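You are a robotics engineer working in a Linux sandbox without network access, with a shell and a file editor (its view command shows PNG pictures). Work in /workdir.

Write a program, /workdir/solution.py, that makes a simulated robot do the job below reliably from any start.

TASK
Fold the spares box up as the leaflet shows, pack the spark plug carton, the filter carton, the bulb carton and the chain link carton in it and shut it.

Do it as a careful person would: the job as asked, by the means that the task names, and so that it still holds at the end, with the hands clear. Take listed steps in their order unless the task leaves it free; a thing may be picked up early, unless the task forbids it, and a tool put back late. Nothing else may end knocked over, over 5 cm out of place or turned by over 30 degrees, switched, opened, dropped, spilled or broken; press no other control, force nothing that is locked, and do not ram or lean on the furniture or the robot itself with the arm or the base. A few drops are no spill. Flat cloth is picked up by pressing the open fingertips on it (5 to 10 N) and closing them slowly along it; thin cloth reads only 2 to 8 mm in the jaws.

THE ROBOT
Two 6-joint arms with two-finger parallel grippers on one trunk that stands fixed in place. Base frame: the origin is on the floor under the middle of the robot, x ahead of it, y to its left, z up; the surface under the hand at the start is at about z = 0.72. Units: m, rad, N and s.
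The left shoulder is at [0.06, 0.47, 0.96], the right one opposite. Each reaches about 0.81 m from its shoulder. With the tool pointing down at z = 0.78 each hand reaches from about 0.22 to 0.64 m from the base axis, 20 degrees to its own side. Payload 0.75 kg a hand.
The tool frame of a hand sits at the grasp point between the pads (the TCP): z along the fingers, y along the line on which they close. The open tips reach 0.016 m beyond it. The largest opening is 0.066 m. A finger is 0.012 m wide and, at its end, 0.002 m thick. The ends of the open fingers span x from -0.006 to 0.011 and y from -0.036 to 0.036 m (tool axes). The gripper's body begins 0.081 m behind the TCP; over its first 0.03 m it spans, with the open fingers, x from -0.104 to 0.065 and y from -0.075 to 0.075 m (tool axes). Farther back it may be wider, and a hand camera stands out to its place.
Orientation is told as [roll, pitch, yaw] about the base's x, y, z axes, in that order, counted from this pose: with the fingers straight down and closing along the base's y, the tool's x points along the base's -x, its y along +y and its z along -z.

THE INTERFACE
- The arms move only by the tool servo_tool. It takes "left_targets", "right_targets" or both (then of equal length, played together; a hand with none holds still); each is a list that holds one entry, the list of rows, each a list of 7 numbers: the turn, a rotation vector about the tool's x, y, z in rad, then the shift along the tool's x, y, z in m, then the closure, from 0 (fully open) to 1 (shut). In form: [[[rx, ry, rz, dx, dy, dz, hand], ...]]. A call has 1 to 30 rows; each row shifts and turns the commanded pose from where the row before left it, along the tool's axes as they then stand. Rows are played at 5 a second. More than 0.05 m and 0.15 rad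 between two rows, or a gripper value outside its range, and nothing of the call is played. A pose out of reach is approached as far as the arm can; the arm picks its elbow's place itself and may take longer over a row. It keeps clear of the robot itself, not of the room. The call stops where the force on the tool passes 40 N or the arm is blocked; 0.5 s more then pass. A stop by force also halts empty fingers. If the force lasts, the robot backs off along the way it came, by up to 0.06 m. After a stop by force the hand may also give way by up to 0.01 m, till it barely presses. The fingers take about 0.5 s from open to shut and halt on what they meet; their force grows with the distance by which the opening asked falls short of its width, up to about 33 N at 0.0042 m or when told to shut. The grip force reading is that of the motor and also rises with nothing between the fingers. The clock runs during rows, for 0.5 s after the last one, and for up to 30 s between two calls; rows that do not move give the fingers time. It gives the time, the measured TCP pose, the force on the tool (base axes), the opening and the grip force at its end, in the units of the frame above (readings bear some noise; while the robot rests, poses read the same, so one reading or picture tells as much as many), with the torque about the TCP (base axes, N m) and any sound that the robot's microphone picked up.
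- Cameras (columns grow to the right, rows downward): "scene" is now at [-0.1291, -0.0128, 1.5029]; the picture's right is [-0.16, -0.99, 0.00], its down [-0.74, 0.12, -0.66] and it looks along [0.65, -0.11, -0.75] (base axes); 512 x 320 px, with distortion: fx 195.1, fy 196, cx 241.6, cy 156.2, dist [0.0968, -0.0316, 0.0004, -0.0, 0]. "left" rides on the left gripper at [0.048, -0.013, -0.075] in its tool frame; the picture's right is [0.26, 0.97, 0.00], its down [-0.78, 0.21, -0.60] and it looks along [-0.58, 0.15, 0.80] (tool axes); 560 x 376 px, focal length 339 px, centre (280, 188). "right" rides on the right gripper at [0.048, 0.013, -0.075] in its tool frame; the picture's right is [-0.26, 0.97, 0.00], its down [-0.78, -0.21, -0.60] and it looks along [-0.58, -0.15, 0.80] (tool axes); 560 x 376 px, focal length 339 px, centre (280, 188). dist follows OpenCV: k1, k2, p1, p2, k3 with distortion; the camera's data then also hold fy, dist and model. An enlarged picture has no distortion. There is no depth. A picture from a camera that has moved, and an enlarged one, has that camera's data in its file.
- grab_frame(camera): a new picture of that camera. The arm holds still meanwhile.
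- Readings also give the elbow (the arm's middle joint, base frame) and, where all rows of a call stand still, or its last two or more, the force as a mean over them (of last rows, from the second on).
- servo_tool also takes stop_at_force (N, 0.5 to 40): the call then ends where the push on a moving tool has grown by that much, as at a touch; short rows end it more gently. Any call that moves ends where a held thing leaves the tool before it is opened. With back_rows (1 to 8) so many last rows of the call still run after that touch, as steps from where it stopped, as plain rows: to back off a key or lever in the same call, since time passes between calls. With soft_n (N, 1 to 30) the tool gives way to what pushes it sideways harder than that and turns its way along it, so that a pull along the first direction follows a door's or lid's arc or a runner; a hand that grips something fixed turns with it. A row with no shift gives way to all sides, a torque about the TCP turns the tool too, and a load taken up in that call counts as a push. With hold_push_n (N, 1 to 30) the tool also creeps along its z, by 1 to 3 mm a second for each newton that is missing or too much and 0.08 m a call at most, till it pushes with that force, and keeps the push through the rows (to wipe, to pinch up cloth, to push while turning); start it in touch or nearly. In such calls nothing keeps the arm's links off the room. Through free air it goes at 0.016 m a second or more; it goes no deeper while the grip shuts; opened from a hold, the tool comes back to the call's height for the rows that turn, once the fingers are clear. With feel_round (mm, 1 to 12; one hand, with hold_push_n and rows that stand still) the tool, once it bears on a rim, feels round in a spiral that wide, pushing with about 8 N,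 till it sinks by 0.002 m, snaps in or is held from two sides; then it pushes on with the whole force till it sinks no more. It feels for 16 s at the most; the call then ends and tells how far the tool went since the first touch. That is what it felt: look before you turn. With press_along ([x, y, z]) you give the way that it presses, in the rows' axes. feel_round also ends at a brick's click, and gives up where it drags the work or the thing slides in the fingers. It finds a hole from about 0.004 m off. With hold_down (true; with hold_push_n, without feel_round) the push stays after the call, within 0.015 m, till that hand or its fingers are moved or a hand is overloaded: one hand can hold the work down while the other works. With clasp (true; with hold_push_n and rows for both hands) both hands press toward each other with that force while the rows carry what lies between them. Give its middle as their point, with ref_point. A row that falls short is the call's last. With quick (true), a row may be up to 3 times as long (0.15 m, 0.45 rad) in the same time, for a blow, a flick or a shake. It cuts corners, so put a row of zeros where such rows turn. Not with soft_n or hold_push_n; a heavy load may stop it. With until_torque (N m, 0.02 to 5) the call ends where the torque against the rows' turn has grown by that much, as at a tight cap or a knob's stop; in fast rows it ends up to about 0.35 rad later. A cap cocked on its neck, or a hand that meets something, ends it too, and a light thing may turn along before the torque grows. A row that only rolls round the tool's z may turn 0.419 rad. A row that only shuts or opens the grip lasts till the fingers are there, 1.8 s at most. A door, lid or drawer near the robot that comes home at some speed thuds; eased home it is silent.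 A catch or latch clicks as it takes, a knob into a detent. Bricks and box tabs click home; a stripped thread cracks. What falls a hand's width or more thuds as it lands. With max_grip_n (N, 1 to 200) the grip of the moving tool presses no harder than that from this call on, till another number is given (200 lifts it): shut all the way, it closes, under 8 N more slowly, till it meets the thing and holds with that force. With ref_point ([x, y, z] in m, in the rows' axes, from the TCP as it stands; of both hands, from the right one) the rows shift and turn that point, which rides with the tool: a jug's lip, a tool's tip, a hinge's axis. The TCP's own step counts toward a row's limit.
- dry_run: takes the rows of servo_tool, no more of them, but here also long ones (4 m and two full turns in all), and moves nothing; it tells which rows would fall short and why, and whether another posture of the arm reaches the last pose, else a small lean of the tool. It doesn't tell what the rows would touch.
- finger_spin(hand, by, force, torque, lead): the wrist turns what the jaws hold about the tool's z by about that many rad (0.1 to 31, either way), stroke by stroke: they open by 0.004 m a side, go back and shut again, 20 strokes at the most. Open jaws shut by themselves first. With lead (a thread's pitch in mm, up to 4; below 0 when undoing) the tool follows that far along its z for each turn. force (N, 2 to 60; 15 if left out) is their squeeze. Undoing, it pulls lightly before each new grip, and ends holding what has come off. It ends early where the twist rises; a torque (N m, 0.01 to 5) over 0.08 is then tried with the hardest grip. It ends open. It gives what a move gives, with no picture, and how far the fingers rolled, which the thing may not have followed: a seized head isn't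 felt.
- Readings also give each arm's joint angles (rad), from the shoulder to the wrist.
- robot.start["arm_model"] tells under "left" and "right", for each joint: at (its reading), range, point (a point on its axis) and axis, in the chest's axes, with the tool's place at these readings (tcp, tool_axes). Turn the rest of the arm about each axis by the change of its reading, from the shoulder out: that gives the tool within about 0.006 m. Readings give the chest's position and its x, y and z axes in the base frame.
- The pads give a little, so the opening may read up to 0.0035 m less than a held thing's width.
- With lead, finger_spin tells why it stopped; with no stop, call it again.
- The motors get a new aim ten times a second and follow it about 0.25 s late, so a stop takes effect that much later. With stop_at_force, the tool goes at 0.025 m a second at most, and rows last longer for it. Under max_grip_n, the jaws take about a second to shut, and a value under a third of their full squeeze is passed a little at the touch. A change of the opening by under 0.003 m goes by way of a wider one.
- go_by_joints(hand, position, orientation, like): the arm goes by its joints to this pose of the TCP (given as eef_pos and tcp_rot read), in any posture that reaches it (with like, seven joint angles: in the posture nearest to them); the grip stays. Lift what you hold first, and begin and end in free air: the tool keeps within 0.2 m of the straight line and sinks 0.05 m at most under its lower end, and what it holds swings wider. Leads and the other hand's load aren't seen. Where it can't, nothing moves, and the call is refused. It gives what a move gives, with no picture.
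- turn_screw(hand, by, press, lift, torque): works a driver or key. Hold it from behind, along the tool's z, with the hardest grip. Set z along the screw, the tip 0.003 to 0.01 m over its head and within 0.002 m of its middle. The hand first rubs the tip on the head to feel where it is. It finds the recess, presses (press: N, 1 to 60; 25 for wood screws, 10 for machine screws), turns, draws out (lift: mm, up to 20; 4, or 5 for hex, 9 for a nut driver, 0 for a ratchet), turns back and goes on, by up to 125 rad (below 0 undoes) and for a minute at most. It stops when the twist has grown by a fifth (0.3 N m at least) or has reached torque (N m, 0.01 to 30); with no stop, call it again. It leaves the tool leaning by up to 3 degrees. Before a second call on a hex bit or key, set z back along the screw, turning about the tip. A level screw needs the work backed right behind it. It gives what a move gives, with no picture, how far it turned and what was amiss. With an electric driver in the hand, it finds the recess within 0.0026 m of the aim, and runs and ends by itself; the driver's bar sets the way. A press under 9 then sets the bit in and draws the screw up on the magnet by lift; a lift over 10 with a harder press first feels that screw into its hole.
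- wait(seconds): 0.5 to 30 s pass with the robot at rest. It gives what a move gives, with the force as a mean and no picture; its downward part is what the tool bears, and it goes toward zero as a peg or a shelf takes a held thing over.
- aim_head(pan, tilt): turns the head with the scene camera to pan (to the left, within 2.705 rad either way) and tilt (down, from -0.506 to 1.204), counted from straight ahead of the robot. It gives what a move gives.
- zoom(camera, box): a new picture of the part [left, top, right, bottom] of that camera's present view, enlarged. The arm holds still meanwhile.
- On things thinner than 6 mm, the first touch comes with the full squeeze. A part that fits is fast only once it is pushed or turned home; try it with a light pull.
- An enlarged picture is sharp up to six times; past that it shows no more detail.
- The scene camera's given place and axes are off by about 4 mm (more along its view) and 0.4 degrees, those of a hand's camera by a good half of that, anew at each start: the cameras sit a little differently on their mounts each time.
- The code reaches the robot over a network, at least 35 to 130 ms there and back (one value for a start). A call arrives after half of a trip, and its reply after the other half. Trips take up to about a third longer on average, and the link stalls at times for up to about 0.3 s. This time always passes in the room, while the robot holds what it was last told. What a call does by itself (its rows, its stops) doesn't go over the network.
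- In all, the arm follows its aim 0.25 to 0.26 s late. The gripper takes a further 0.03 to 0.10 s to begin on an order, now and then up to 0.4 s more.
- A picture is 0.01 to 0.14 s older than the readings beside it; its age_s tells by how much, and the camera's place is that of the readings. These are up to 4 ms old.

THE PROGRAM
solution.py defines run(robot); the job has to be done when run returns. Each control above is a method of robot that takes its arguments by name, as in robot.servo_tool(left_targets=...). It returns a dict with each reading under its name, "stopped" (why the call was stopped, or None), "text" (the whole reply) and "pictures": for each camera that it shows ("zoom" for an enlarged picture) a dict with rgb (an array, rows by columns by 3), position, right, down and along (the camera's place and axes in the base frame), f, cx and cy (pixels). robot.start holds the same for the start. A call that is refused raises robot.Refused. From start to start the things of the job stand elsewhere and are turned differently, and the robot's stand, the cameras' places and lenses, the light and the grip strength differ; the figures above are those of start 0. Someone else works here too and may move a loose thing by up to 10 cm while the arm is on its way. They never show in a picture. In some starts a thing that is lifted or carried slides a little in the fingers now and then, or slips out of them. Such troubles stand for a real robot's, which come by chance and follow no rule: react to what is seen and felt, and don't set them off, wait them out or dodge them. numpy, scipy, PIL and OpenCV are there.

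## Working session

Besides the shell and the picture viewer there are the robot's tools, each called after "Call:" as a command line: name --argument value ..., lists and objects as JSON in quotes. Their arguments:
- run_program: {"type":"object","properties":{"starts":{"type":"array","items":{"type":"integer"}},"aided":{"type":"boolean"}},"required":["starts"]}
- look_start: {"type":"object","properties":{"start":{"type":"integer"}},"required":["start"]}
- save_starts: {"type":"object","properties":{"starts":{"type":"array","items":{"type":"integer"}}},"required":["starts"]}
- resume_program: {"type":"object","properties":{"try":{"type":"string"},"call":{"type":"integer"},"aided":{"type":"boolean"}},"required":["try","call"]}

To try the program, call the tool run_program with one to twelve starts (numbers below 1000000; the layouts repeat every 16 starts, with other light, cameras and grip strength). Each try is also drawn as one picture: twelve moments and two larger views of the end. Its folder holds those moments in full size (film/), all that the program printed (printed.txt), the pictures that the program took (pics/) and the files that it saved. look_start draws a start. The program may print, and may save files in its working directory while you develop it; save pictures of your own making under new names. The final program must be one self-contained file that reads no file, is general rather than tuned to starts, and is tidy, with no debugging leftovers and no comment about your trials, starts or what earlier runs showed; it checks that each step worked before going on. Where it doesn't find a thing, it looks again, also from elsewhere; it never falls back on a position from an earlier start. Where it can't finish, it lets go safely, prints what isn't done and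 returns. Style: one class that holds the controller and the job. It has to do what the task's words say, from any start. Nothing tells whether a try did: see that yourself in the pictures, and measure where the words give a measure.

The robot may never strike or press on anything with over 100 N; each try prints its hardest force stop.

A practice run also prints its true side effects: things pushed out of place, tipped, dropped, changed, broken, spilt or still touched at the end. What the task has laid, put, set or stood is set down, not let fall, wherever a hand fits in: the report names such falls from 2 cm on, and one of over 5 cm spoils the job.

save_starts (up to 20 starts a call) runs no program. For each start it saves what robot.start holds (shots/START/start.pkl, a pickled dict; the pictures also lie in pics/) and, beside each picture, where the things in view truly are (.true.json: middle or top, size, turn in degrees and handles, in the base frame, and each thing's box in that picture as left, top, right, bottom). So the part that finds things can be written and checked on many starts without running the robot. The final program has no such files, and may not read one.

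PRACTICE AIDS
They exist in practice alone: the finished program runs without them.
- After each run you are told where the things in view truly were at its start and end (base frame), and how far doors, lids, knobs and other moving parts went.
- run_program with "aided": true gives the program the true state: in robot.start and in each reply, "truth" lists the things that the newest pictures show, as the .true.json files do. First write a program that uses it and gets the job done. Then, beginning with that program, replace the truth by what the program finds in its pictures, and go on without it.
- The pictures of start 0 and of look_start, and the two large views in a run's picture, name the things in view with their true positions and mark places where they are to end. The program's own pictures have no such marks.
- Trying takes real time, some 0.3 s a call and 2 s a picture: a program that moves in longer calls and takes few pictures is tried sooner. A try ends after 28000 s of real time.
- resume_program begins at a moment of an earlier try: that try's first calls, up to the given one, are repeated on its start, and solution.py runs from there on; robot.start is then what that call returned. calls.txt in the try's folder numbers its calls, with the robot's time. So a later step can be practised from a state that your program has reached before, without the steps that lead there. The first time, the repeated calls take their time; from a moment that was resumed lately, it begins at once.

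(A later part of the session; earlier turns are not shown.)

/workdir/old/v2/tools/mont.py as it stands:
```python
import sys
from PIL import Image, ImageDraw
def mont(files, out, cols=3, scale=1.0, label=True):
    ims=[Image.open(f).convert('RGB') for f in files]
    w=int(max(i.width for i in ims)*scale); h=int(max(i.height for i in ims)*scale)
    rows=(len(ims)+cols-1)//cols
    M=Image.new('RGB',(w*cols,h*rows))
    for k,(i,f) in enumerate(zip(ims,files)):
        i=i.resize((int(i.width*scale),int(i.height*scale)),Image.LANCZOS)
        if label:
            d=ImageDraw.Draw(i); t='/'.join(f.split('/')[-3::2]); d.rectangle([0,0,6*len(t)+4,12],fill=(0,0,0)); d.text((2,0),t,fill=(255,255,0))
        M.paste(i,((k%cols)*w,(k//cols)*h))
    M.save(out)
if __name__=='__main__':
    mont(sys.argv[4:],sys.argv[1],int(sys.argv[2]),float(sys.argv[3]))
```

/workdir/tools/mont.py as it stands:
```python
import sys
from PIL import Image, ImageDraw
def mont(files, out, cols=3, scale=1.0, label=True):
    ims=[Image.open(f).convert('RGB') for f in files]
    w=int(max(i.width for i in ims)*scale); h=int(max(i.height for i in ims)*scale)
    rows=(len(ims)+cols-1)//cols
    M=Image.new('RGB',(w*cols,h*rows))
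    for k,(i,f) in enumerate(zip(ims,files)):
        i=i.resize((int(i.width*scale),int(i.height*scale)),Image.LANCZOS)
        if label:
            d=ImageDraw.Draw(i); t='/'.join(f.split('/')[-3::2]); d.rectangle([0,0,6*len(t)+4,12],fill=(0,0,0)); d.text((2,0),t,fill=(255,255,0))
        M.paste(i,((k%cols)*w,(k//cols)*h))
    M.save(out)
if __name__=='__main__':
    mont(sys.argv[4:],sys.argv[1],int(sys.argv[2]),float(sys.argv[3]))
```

```bash
cd /workdir && sed -n 1300,1709p solution.py
```

```text
    def spread_out(arm, goals, count):
        """Some of the goals, with postures as unlike each other as can be."""
        if len(goals) <= count:
            return goals
        q = solve_arm(arm, np.array([goal.pose for goal in goals]))
        chosen = [q[:, 5].argmin()]
        while len(chosen) < count:
            chosen.append(np.linalg.norm((q[:, None] - q[chosen]) * [3, 2, 1, 1, 1.5, 0.6], axis=2).min(1).argmax())
        return [goals[k] for k in sorted(chosen, key=lambda k: q[k, 5])]

    def go_home(self, arm):
        self.travel(arm, Goal(pose(HOME[arm], hand_axes(90))))

    def glance(self, arm, point, distance, like):
        """A hand's picture of a point, from a posture near some joint angles: a list of one view, or of none."""
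        goals = self.outlooks(arm, point, distance, (0, 15, 28))
        if not goals:
            return []
        self.travel(arm, min(goals, key=lambda goal: np.linalg.norm(solve_arm(arm, goal.pose) - like)))
        return [self.hand_view(arm)]

    def seek_carton(self, name):
        """Look along the bench with the hands' cameras for a carton that the scene camera does not show."""
        for arm, spots in (('left', (150, 350, -50)), ('right', (-100, -300, 80))):
            for along in spots:
                views = self.glance(arm, carry(self.bench, [along, 60, 0]), 260, self.aim[arm])
                carton = self.fit_in_box(name, views) or self.fit_on_bench(name, views)
                if carton:
                    break
            self.go_home(arm)
            if carton:
                return carton
        raise RuntimeError(f'the {name} carton is not to be seen')

    def fit_in_box(self, name, views):
        return self.fit_carton(name, views, box_frame(self.estimate), (170, 135), (CARD, CARD + 21))

    def fit_on_bench(self, name, views):
        return self.fit_carton(name, views, self.bench, BENCH + 60)

    def find_cartons(self, box_views=()):
        """Find each carton, in the box or else on the bench."""
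        views = [self.scene_view(carry(self.bench, [150, 60, 0]), 900)]
        for name in CARTONS:
            self.cartons[name] = (self.fit_in_box(name, box_views) or self.fit_on_bench(name, views)
                                  or self.seek_carton(name))

    def look(self, focus=(0, 0, 20), other=None, doubtful=()):
        """Measure the box with the scene camera and the right hand's; from elsewhere too if it is not seen well."""
        used = []

        def merit(goal):
            turned = np.abs(solve_arm('right', goal.pose) - self.aim['right']).max()
            unlike = min([np.linalg.norm((goal.pose - earlier)[:3, 3]) for earlier in used], default=0)
            return min(unit(goal.pose[:2, 3] - point[:2]) @ beyond, 0.4) - 0.15 * turned + unlike / 100

        for _ in range(5):
            point = carry(box_frame(self.estimate), focus)
            beyond = unit(point[:2] - 1000 * np.array(self.scene['position'][:2]))
            goals = self.outlooks('right', point, 280, (0, 12)) or self.outlooks('right', point, 330, (15, 30))
            goal = max(goals, key=merit, default=Goal(pose(HOME['right'], hand_axes(90))))
            self.travel('right', goal)
            used.append(goal.pose)
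            views, guess = [self.box_view(focus), self.hand_view('right')], self.estimate
            if self.measure(views, guess if other is None else other, doubtful) < GOOD_FIT:
                self.estimate = guess
                self.seek_box()
                fixed = SHUT_FRONT if self.front_is_shut() else {}
                doubtful = [name for name in FOLDS if name in doubtful or name not in fixed]
            elif np.linalg.norm(carry(box_frame(self.estimate), focus) - point) < 60:
                return views
        raise RuntimeError('the box is not to be seen well')

    def perform(self, strokes):
        """Do strokes on the box. Returns whether all went as planned; if not, the hands have let go."""
        frame, flips = box_frame(self.estimate), {}
        if 'right' not in by_arm(strokes):
            self.go_home('right')
        for arm, goals in by_arm(strokes).items():
            flips[arm] = self.ease(arm, goals, frame[None], self.inside())[0].argmax()
            if not self.travel(arm, placed(frame, goals, flips[arm])[0]):
                self.rise(arm)
                return False
        if not self.box_stays():
            return False
        for stroke in strokes:
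            arm, start = stroke.arm, self.tip(stroke.arm)
            good = self.go(arm, *placed(frame, stroke.goals, flips[arm]), speed=stroke.speed, rest=stroke.rest)
            if stroke.retreat and (not good or self.lag(arm)[2] > 10 or np.linalg.norm(self.lag(arm)) > 14):
                self.go(arm, *placed(frame, stroke.retreat, flips[arm]), speed=80)
                good = False
            if not good or stroke.width and not stroke.width[0] < self.opening(arm) < stroke.width[1]:
                if stroke.hauls:
                    self.tries['haul'] += 1
                    there = self.tip(arm) @ np.linalg.inv(start) @ frame
                    self.estimate = np.r_[there[:2, 3], bearing(there[:, 0]), self.estimate[3:]]
                for arm in flips:
                    self.rise(arm)
                return False
            time.sleep(stroke.hold)
        return True

    def work(self, strokes, expected, focus=(0, 0, 20), doubtful=()):
        """Do strokes that should leave the box as expected, and see what they did."""
        before, inside = self.estimate, self.inside()
        self.estimate, other = (expected, before) if self.perform(strokes) else (self.estimate, expected)
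        if 'left' in by_arm(strokes):
            self.go_home('left')
        self.look(focus, other, doubtful)
        shift = box_frame(self.estimate) @ np.linalg.inv(box_frame(before))
        for name in inside:
            self.cartons[name] = self.cartons[name]._replace(frame=shift @ self.cartons[name].frame)

    def make_room(self, stages):
        """Move the box to where the next of the coming tasks can be done."""
        flat = max(self.angle(('side', side)) for side in (1, -1)) <= 55
        for margin, slack in ((7, 0), (7, 10), (0, 10), (0, 25)):
            for target in self.stations(stages, np.zeros(1) if flat else np.arange(-180, 180, 9.0), margin)[:400]:
                strokes = self.haul(target, slack)
                if strokes:
                    return self.work(strokes, np.r_[target, self.estimate[3:]])
        raise RuntimeError(f'there is no room to {stages[0][0].name}')

    def far_side_first(self):
        return sorted((1, -1), key=lambda side: -side * cos(self.estimate[2]))

    def side_tasks(self, side):
        name = ('side', side)
        angle, tries = self.angle(name), self.tries[name]
        if angle < 15:
            strokes = self.pry_side(side, (43, 43.5, 45)[tries % 3], (-1, 1, 0, 2, -2)[tries % 5])
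            yield [Task('raise a side', [strokes], {name: 23}, (70 * side, 0, 10), [(140 * side, 86, 0)])]
        if angle < 75 - tries and max(self.angle((ear, side)) for ear in EARS) < 30:
            yield [Task('fold up a side', [self.bend_flap(name, max(angle, 20), 138, 0)], {name: 81},
                        (50 * side, 0, 20))]

    def tray_tasks(self):
        angle, sides = self.angle, self.far_side_first()
        for side in sorted(sides, key=lambda side: angle(('side', side)) < 15):
            yield from self.side_tasks(side)
        yield [Task('fold in an ear', [self.fold_ear(side, end)], {(ear, side): 85},
                    (40 * side, 35 * end, 20), [(110 * side, 80 * end, 0)])
               for side in sides for ear, end in EARS.items() if angle((ear, side)) < 68]
        walls = {side: angle(('side', side)) if angle(('back ear', side)) > 30 else 78 for side in sides}
        front = angle('front')
        if front < 30:
            ways = [self.crease_front(side, wall, max(angle(('back ear', side)), 68)) for side, wall in walls.items()
                    if wall >= min(70, max(walls.values()))]
            front = 46
            yield [Task('raise the front wall', ways, {'front': front}, (0, -70, 30), [(0, -170, 0)], True)]
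        curl = angle('rim') + angle('inner')
        if curl < 25:
            yield [Task('fold the inner wall over', [self.roll_front(front, curl)], SHUT_FRONT, (0, -50, 30))]
        else:
            ways = [self.push_front((x, 200), toward) for x, toward in ((0, 90), (-30, 135), (-60, 180), (60, 20))]
            yield [Task('push the inner wall over', ways, SHUT_FRONT, (0, -50, 30), [(x, 210, 0) for x in (-45, 45)])]

    def lid_tasks(self):
        angle, back = self.angle, self.lid_slope()
        presses = self.tries['press the tabs home']
        if self.front_is_shut() and self.clicks < 2 and presses < 3:
            yield [Task('press the tabs home', [self.press_down(26 + 6 * presses)], {}, (0, 0, 20))]
        if back < 5 and min(angle(name) for name in (('wing', 1), ('wing', -1), 'tuck')) < 15:
            back = 11
            strokes = self.crease_back(42 + 3 * self.tries['back'], 7)
            yield [Task('crease the back wall', [strokes], {'back': back}, (0, 110, 10), LID_RESTS)]
        for side in self.far_side_first():
            name, focus = ('wing', side), (40 * side, 160, 20)
            if angle(name) < 55:
                yield [Task('raise a wing', [self.bend_flap(name, angle(name), 122, back)], {name: 71},
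                            focus, LID_RESTS)]
            if angle(name) < (90 if back < 28 else 84) - self.tries[name]:
                strokes = self.flatten_wing(name, back, min(29 + 2 * self.tries[name], 37))
                yield [Task('fold in a wing', [strokes], {name: 96}, focus, LID_RESTS)]
        if angle('tuck') < 58:
            strokes = self.bend_flap('tuck', angle('tuck'), 114 + 3 * self.tries['tuck'], back)
            yield [Task('fold up the tuck', [strokes], {'tuck': 66}, (0, 200, 20), LID_RESTS)]
        if back < 28:
            yield [Task('raise the back wall', [self.crease_back(88, 5)], {'back': 37, 'lid': 3},
                        (0, 90, 50), LID_RESTS, True)]

    def folding_tasks(self):
        """What is left of the folding, as stages in the leaflet's order; within a stage the order is free."""
        return [stage for stage in [*([] if self.front_is_shut() else self.tray_tasks()), *self.lid_tasks()] if stage]

    @staticmethod
    def packing_tasks(names):
        """These stand for the packing when room is sought: the left hand must reach each carton's place."""
        return [Task(f'pack the {name} carton',
                     [[Stroke([touch([*CARTONS[name][2], 13], hand_axes(0, -90, lean), 36)], arm='left')]
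                      for lean in (15, 25)], {}, (0, 0, 20)) for name in names]

    def shutting_task(self):
        slope = np.clip(self.lid_slope(), 36, 55)
        raising = self.raise_by_crease() if self.angle('lid') > 25 else self.raise_by_lid(slope)
        return Task('shut the lid', [self.shut_lid(raising, max(self.angle('tuck'), 58))], SHUT_LID, (0, 0, 50))

    def attempt(self, stages):
        """Do a task of the first stage if there is room for one here, else move the box."""
        here = self.estimate[None, PLACE]
        tasks = [task for task in stages[0] if self.room_for(task, here)[0] > -2]
        if not tasks:
            return self.make_room(stages)
        task = min(tasks, key=lambda task: self.room_for(task, here)[0])
        strokes = max(task.ways, key=lambda way: self.ease_of(way, here)[0])
        self.tries.update([task.name, *task.outcome])
        self.work(strokes, folded(self.estimate, task.outcome), task.focus, task.outcome)

    def fold_box(self):
        for _ in range(50):
            stages = self.folding_tasks()
            if not stages:
                return
            self.attempt(stages + [self.packing_tasks(CARTONS), [self.shutting_task()]])
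        raise RuntimeError(f'could not {stages[0][0].name}')

    def is_packed(self, name):
        """Whether a carton lies flat in the box, clear of the wings, the tuck and the places still to be filled."""
        carton, frame = self.cartons[name], box_frame(self.estimate)
        outline = seen_from(frame, carry(carton.frame, carton.size * grid(*[np.linspace(-0.5, 0.5, 7)] * 2, [1])))
        if block_gap(outline, [-73, -46, 0], [73, 68, 37]).max() > 0:
            return False
        return all(block_gap(outline[:, :2] - slot, -half, half).min() > 2 for other, (size, _, slot) in CARTONS.items()
                   for half in [np.array(size[1::-1]) / 2] if other not in self.inside())

    def finger_room(self, arm, name, goals):
        """How much room a hand has for goals at a carton, as they are and flipped."""
        rooms = self.ease(arm, goals, np.eye(4)[None], CARTONS)[0]
        for flip in np.flatnonzero(rooms > 0):
            cloud = np.vstack([hand_cloud(goal) for goal in placed(np.eye(4), goals, flip)[:0:-1]])
            x, y, z = seen_from(box_frame(self.estimate), cloud).T
            outside = np.maximum(np.abs(x) - 86.6, np.abs(y) - 67.5)
            walls = np.maximum(outside * np.sign(outside[0]) - 2, z - 51)
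            rooms[flip] = min(rooms[flip], 9 + 3 * min(walls.min(), self.clearance(cloud, [name]), z.min() + 1))
        return rooms

    def carrying(self, name, arms=ARMS):
        """The best arm and goals for taking a carton and for putting it in its place, and its width in the jaws."""
        carton, best = self.cartons[name], (-np.inf, None)
        slot = box_frame(self.estimate) @ shifted(*CARTONS[name][2], CARD + 0.5)

        def down_to(tip, opening):
            return [Goal(shifted(0, 0, 72) @ tip, opening), Goal(tip, opening)]

        for arm, crosswise, pitch, share in product(arms, (0, 1), (-32, -25, -15, 0, 15, 25, 32), (-1, 0, 1)):
            length, width = carton.size[[crosswise, 1 - crosswise]]
            if width > 46:
                continue
            point = np.array([share * min(length / 2 - 10, 22), 0, max(carton.size[2] - 11, 8)])
            frame = carton.frame @ pose([0, 0, 0], about([0, 0, 1], 90 * crosswise))
            axes = hand_axes(90, 0, pitch)
            grips = {roll: frame @ pose(point - [0, 0, abs(roll) / 6], about([1, 0, 0], roll) @ axes)
                     for roll in (0, -11, 11, -22, 22)}
            takes = [(down_to(grip, width + slack), 0.5 * abs(roll) + 0.2 * (20 - slack))
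                     for roll, grip in grips.items() for slack in (20, 10)]
            puts = [(down_to(slot @ pose([aside, 0, 0], about([0, 0, 1], yaw)) @ pose(point, axes), width + 6),
                     abs(aside)) for yaw in (90, -90) for aside in (0, -3, 3)]
            for flip, ends in enumerate(zip(*[self.easiest(arm, name, options) for options in (takes, puts)])):
                merit = sum(end[0] for end in ends) - 0.1 * abs(pitch) - 3 * abs(share) - 2 * crosswise
                if merit > best[0]:
                    best = merit, (arm, *[placed(np.eye(4), end[1], flip) for end in ends], width)
        return best[1]

    def easiest(self, arm, name, options):
        """Of options, each of goals and a cost: the best one's merit and goals, as they are and flipped."""
        rooms = np.array([self.finger_room(arm, name, goals) for goals, _ in options])
        merits = np.where(rooms > 0, np.minimum(rooms, 20) - [[cost] for _, cost in options], -np.inf)
        return [(merit.max(), options[merit.argmax()][0]) for merit in merits.T]

    def close_look(self, arm, name):
        """Find a carton again with the hand that is to take it; False if it is gone."""
        for _ in range(3):
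            way, before = self.carrying(name, [arm]), self.cartons[name].frame
            base, posture = before[2, 3] - BENCH_Z, solve_arm(arm, way[1][0].pose) if way else self.aim[arm]
            views = self.glance(arm, carry(before, [0, 0, 15]), 125, posture)
            if not (views or way):
                break
            if not views and self.travel(arm, Goal(way[1][0].pose)):
                views = [self.hand_view(arm)]
            carton = self.fit_carton(name, views, before, (300, 300), {min(base, CARD), base})
            if not carton:
                return False
            self.cartons[name] = carton
            if np.linalg.norm((carton.frame - before)[:3, 3]) < 12:
                break
        return True

    def slide(self, arm, name):
        """Draw a carton that the jaws cannot get at to where there is more room, by its far edge or else by its top."""
        carton, frame, options = self.cartons[name], box_frame(self.estimate), []
        top = carry(carton.frame, [0, 0, carton.size[2]])
        if name in self.inside():
            shift, spots = (carry(frame, [*CARTONS[name][2], 0]) - top) * [1, 1, 0], [top]
        else:
            ways = np.array([(*arc(angle, reach), 0) for angle in range(0, 360, 90) for reach in (45, 90)])
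            paths = top + (ways @ carton.frame[:3, :3].T)[:, None] * [[0.5], [1]]
            room = np.min([self.footing(paths) - 15, self.clearance(paths, [name]), body_gap(paths) - 60,
                           cKDTree(carry(frame, self.box_points())).query(paths)[0].min(1)], 0)
            far = np.maximum(np.linalg.norm(paths[:, 1] - SHOULDER[arm], axis=1), 620)
            best = np.argmax(np.minimum(room, 65) - far / 2 - 100 * (room < 25))
            shift = paths[best, 1] - top
            spots = [top - carton.frame[:3, :3] @ (unit(ways[best]) * (carton.size / 2 + 7)) - [0, 0, 4], top]
        for (cost, spot), aside, lean in product(enumerate(spots), range(-180, 180, 15), (10, 25, 40, 46)):
            toward = bearing(shift) + aside
            axes = [hand_axes(toward + 90, toward, angle) for angle in (lean, min(lean, 36))]
            goals = [touch(spot + end * shift + [0, 0, up + 5 * sin(lean)], axes[end], 16, 0, press)
                     for end, up, press in ((0, 70, 0), (0, -1, 0), (0, -1, 10), (1, -1, 12), (1, 70, 0))]
            if spot is top or lean * cos(aside) > 20:
                options.append((goals, 15 * cost + lean / 10 + abs(aside) / 45))
        flip, (merit, goals) = max(enumerate(self.easiest(arm, name, options)), key=lambda end: end[1][0])
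        goals = placed(np.eye(4), goals, flip)
        if merit > -np.inf and self.travel(arm, goals[0]) and not self.go(arm, *goals[1:], speed=50):
            self.rise(arm)

    def fetch(self, arm, name):
        """Take a carton and set it in the box; if the box is gone or something is in the way, set it back."""
        if not self.close_look(arm, name):
            return
        way = self.tries[name] % 4 < 3 and self.carrying(name, [arm])
        if not way:
            return self.slide(arm, name)
        _, take, put, width = way

        def bring(move, goal, **options):
            return move(arm, goal._replace(opening=0), **options) and self.opening(arm) > 10

        if not (self.travel(arm, take[0]) and self.go(arm, take[1], speed=90) and bring(self.go, take[1], rest=4)
                and abs(self.opening(arm) - width) < 6):
            return self.rise(arm, max(width, self.opening(arm)) + 8)
        above = take[0]
        self.fallen.add(name)
        for spot in (put, take):
            if bring(self.go, above, speed=90) and bring(self.travel, spot[0]):
                above = spot[0]
                if ((spot is take or self.box_stays()) and bring(self.go, spot[1], speed=70, rest=1)
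                        and self.lag(arm)[2] < 12):
                    self.fallen.remove(name)
                    break
        else:
            print(f'The {name} carton slipped or was stopped on its way.')
        self.go(arm, self.goal[arm]._replace(opening=above.opening), rest=2)
        self.go(arm, above, speed=90)

    def pack(self):
        """Go on until a look shows all cartons lying in the box, and the box stands where it can be shut."""
        for _ in range(30):
            self.go_home('left')
            views = self.look()
            self.go_home('right')
            self.find_cartons(views)
            here = self.estimate[None, PLACE]
            left_out = [name for name in CARTONS
                        if not self.is_packed(name) or name in self.fallen and self.carrying(name)]
            if not left_out and self.room_for(self.shutting_task(), here)[0] > 0:
                return
            left_out.sort(key=lambda name: (self.tries[name],
                                            np.linalg.norm(self.cartons[name].frame[:2, 3] - self.estimate[:2])))
            tasks = self.packing_tasks(left_out)
            way = left_out and self.carrying(left_out[0])
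            if way:
                self.fetch(way[0], left_out[0])
            elif left_out and self.room_for(tasks[0], here)[0] > 7:
                self.fetch('left' if self.cartons[left_out[0]].frame[1, 3] > 0 else 'right', left_out[0])
            else:
                self.make_room([stage for stage in (tasks, [self.shutting_task()]) if stage])
            self.tries.update(left_out[:1])
        raise RuntimeError(f'not in the box: {", ".join(left_out)}' if left_out else 'there is no room to shut the lid')

    def is_shut(self):
        """Whether the lid lies level and hides the cartons. Its print is as red as the bulb's carton."""
        views = [self.box_view(), self.hand_view('right')]
        return (self.angle('back') > 82 and self.lid_gap() < 5
                and not any(self.fit_in_box(name, views) for name in CARTONS if name != 'bulb'))

    def shut(self):
        ways = [self.press_down(26, closing, lean) for closing, lean in ((20, 0), (160, 0), (20, 14), (160, -14))]
        pressing = Task('press the lid home', ways, SHUT_LID, (0, 0, 50))
        for _ in range(6):
            if self.lid_gap() >= 25:
                self.attempt([[self.shutting_task()]])
            if self.lid_gap() < 25 and self.room_for(pressing, self.estimate[None, PLACE])[0] > 0:
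                self.attempt([[pressing]])
            if self.is_shut():
                return
        raise RuntimeError('the lid does not stay shut')

    def withdraw(self):
        """Let go of everything and take the hands clear."""
        for arm in ARMS:
            with suppress(self.robot.Refused):
                if self.tip(arm)[2, 3] < BENCH_Z + 100:
                    self.rise(arm)
                if np.linalg.norm(self.tip(arm)[:3, 3] - HOME[arm]) > 40:
                    self.go_home(arm)

    def run(self):
        steps = [('finding the things', self.survey), ('folding the box', self.fold_box),
                 ('packing the cartons', self.pack), ('shutting the box', self.shut)]
        try:
            while steps:
                steps[0][1]()
                del steps[0]
            print('The box is folded, packed and shut.')
        except (RuntimeError, ValueError, self.robot.Refused) as trouble:
            print(f'Not done: {", ".join(name for name, _ in steps)} ({trouble}).')
        self.withdraw()


def run(robot):
    BoxPacker(robot).run()
```

```bash
cd /workdir && for s in 124 126 134 127; do echo == $s; awk '{$1="";$2="";$3="";print}' runs/067_start$s/calls.txt | sort | uniq -c; done; ls tools; ls runs | tail -30
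```

```text
== 124
      1    aim_head
      4    go_by_joints
     49    grab_frame
    274    servo_tool
     78    zoom
== 126
      1    aim_head
      3    go_by_joints
     55    grab_frame
    313    servo_tool
     79    zoom
== 134
      1    aim_head
      3    go_by_joints
     55    grab_frame
    324    servo_tool
     88    zoom
== 127
      1    aim_head
      3    go_by_joints
     48    grab_frame
    274    servo_tool
     74    zoom
all.sh
build.sh
cal1.py
cal2.py
calls.py
colours.py
cv.py
ed.py
end.py
ends.sh
final.sh
geom.py
hist.py
ident.py
keep.py
keepfit.py
last.sh
lg.sh
lids.py
lint.py
looks.py
maps.py
mock.py
mont.py
mv.py
oor.py
ortho.py
ov.py
press.py
pry.py
rect.py
rectg.py
resume.py
rf.py
rooms.py
sh.sh
show.py
st.py
starts.py
stress.py
sv.py
t_cal.py
t_cart.py
t_field.py
t_find.py
t_meas.py
t_survey.py
t_wb.py
top.py
where.py
z.py
065_start102
065_start103
065_start104
065_start105
065_start106
065_start107
065_start96
065_start97
065_start98
065_start99
066_start108
066_start109
066_start110
066_start111
066_start113
066_start117
066_start118
066_start119
067_start122
067_start123
067_start124
067_start125
067_start126
067_start127
067_start129
067_start131
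067_start132
067_start133
067_start134
067_start150
```

```bash
cd /workdir && cmp solution.py old/r067/solution.py && cmp solution.py runs/067_start126/solution.py && echo same; ls runs/067_start122/pics | tail -22; echo; ls runs/067_start127/pics | tail -50 | tr '\n' ' '
```

```text
same
398_zoom.json
398_zoom.png
399_right.json
399_right.png
402_zoom.json
402_zoom.png
406_zoom.json
406_zoom.png
421_zoom.json
421_zoom.png
422_right.json
422_right.png
425_zoom.json
425_zoom.png
430_zoom.json
430_zoom.png
431_right.json
431_right.png
432_zoom.json
432_zoom.png
433_right.json
433_right.png

358_right.json 358_right.png 361_zoom.json 361_zoom.png 363_left.json 363_left.png 369_zoom.json 369_zoom.png 377_zoom.json 377_zoom.png 378_right.json 378_right.png 381_zoom.json 381_zoom.png 383_left.json 383_left.png 389_zoom.json 389_zoom.png 396_zoom.json 396_zoom.png 397_right.json 397_right.png 401_zoom.json 401_zoom.png 403_left.json 403_left.png 409_zoom.json 409_zoom.png 416_zoom.json 416_zoom.png 417_right.json 417_right.png 420_zoom.json 420_zoom.png 423_zoom.json 423_zoom.png 439_zoom.json 439_zoom.png 440_right.json 440_right.png 443_zoom.json 443_zoom.png 448_zoom.json 448_zoom.png 449_right.json 449_right.png 450_zoom.json 450_zoom.png 451_right.json 451_right.png 
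```

```bash
cd /workdir && f=""; for s in 122 123 124 125 126 127 129 131 132 133 134 150; do f="$f $(ls runs/067_start$s/pics/*right.png | tail -4 | head -1)"; done; python tools/mont.py tmp/m4.png 4 0.85 $f
```

```text
(no output)
```

View /workdir/tmp/m4.png

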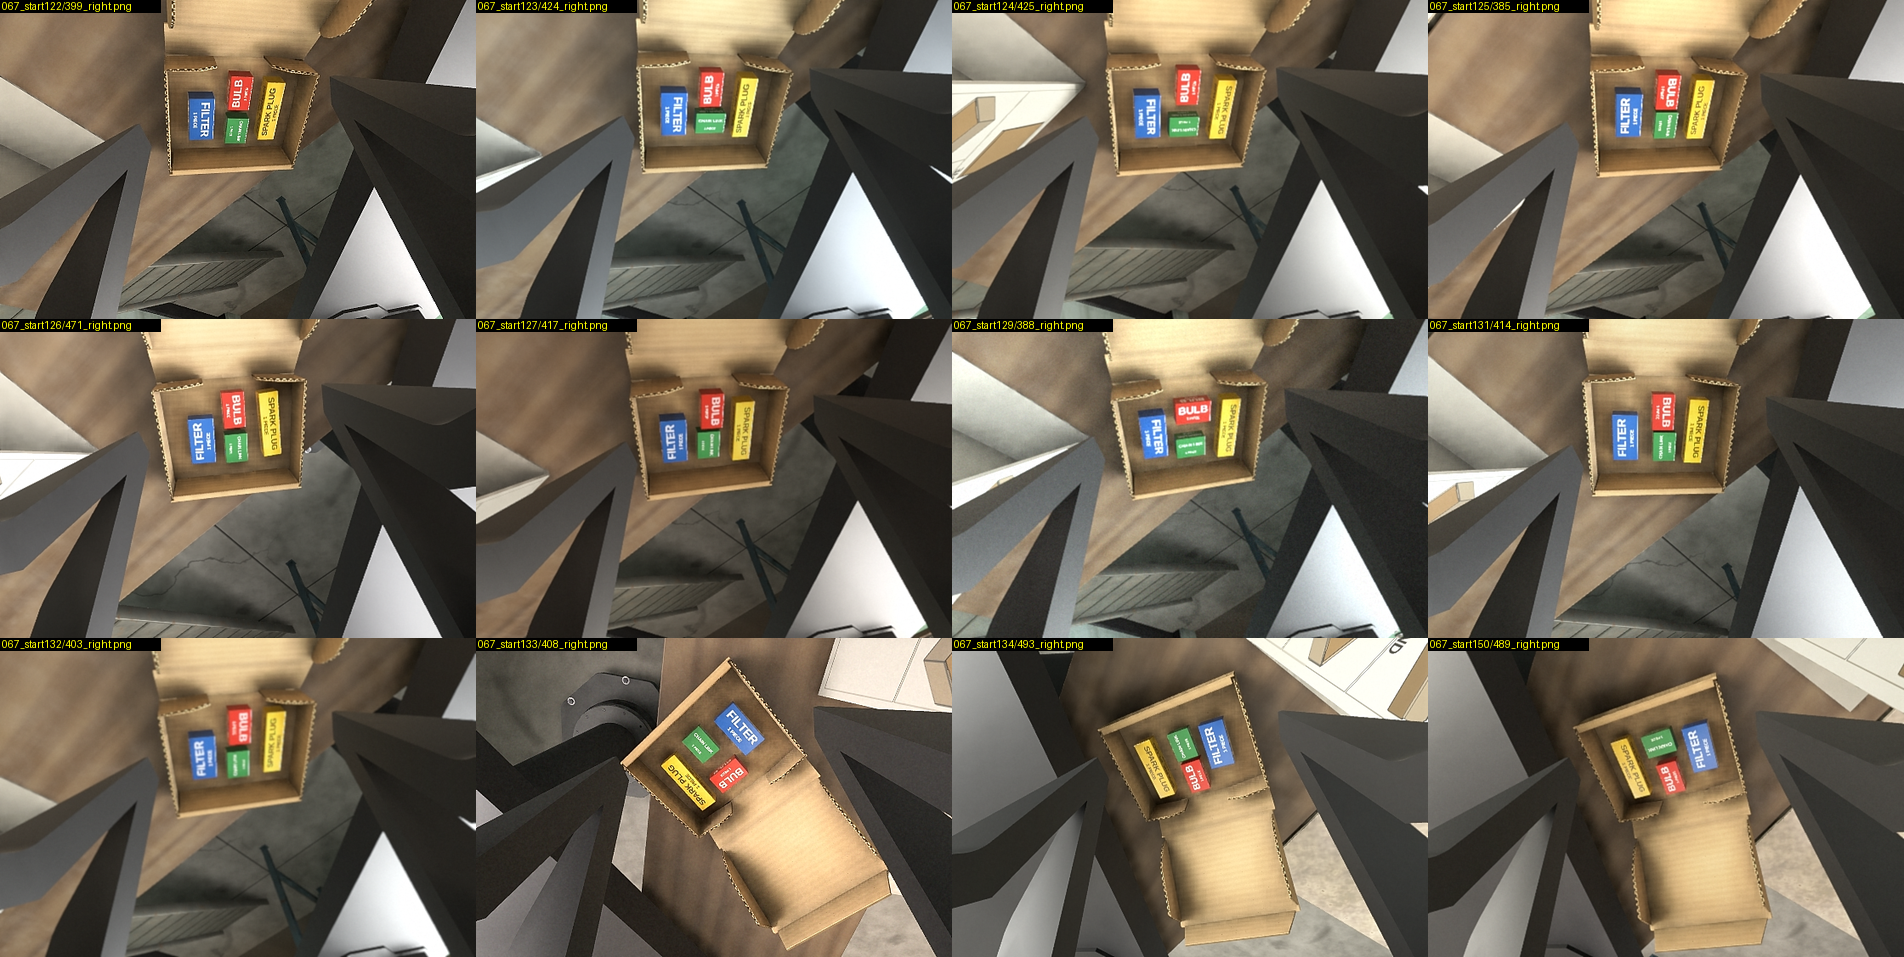

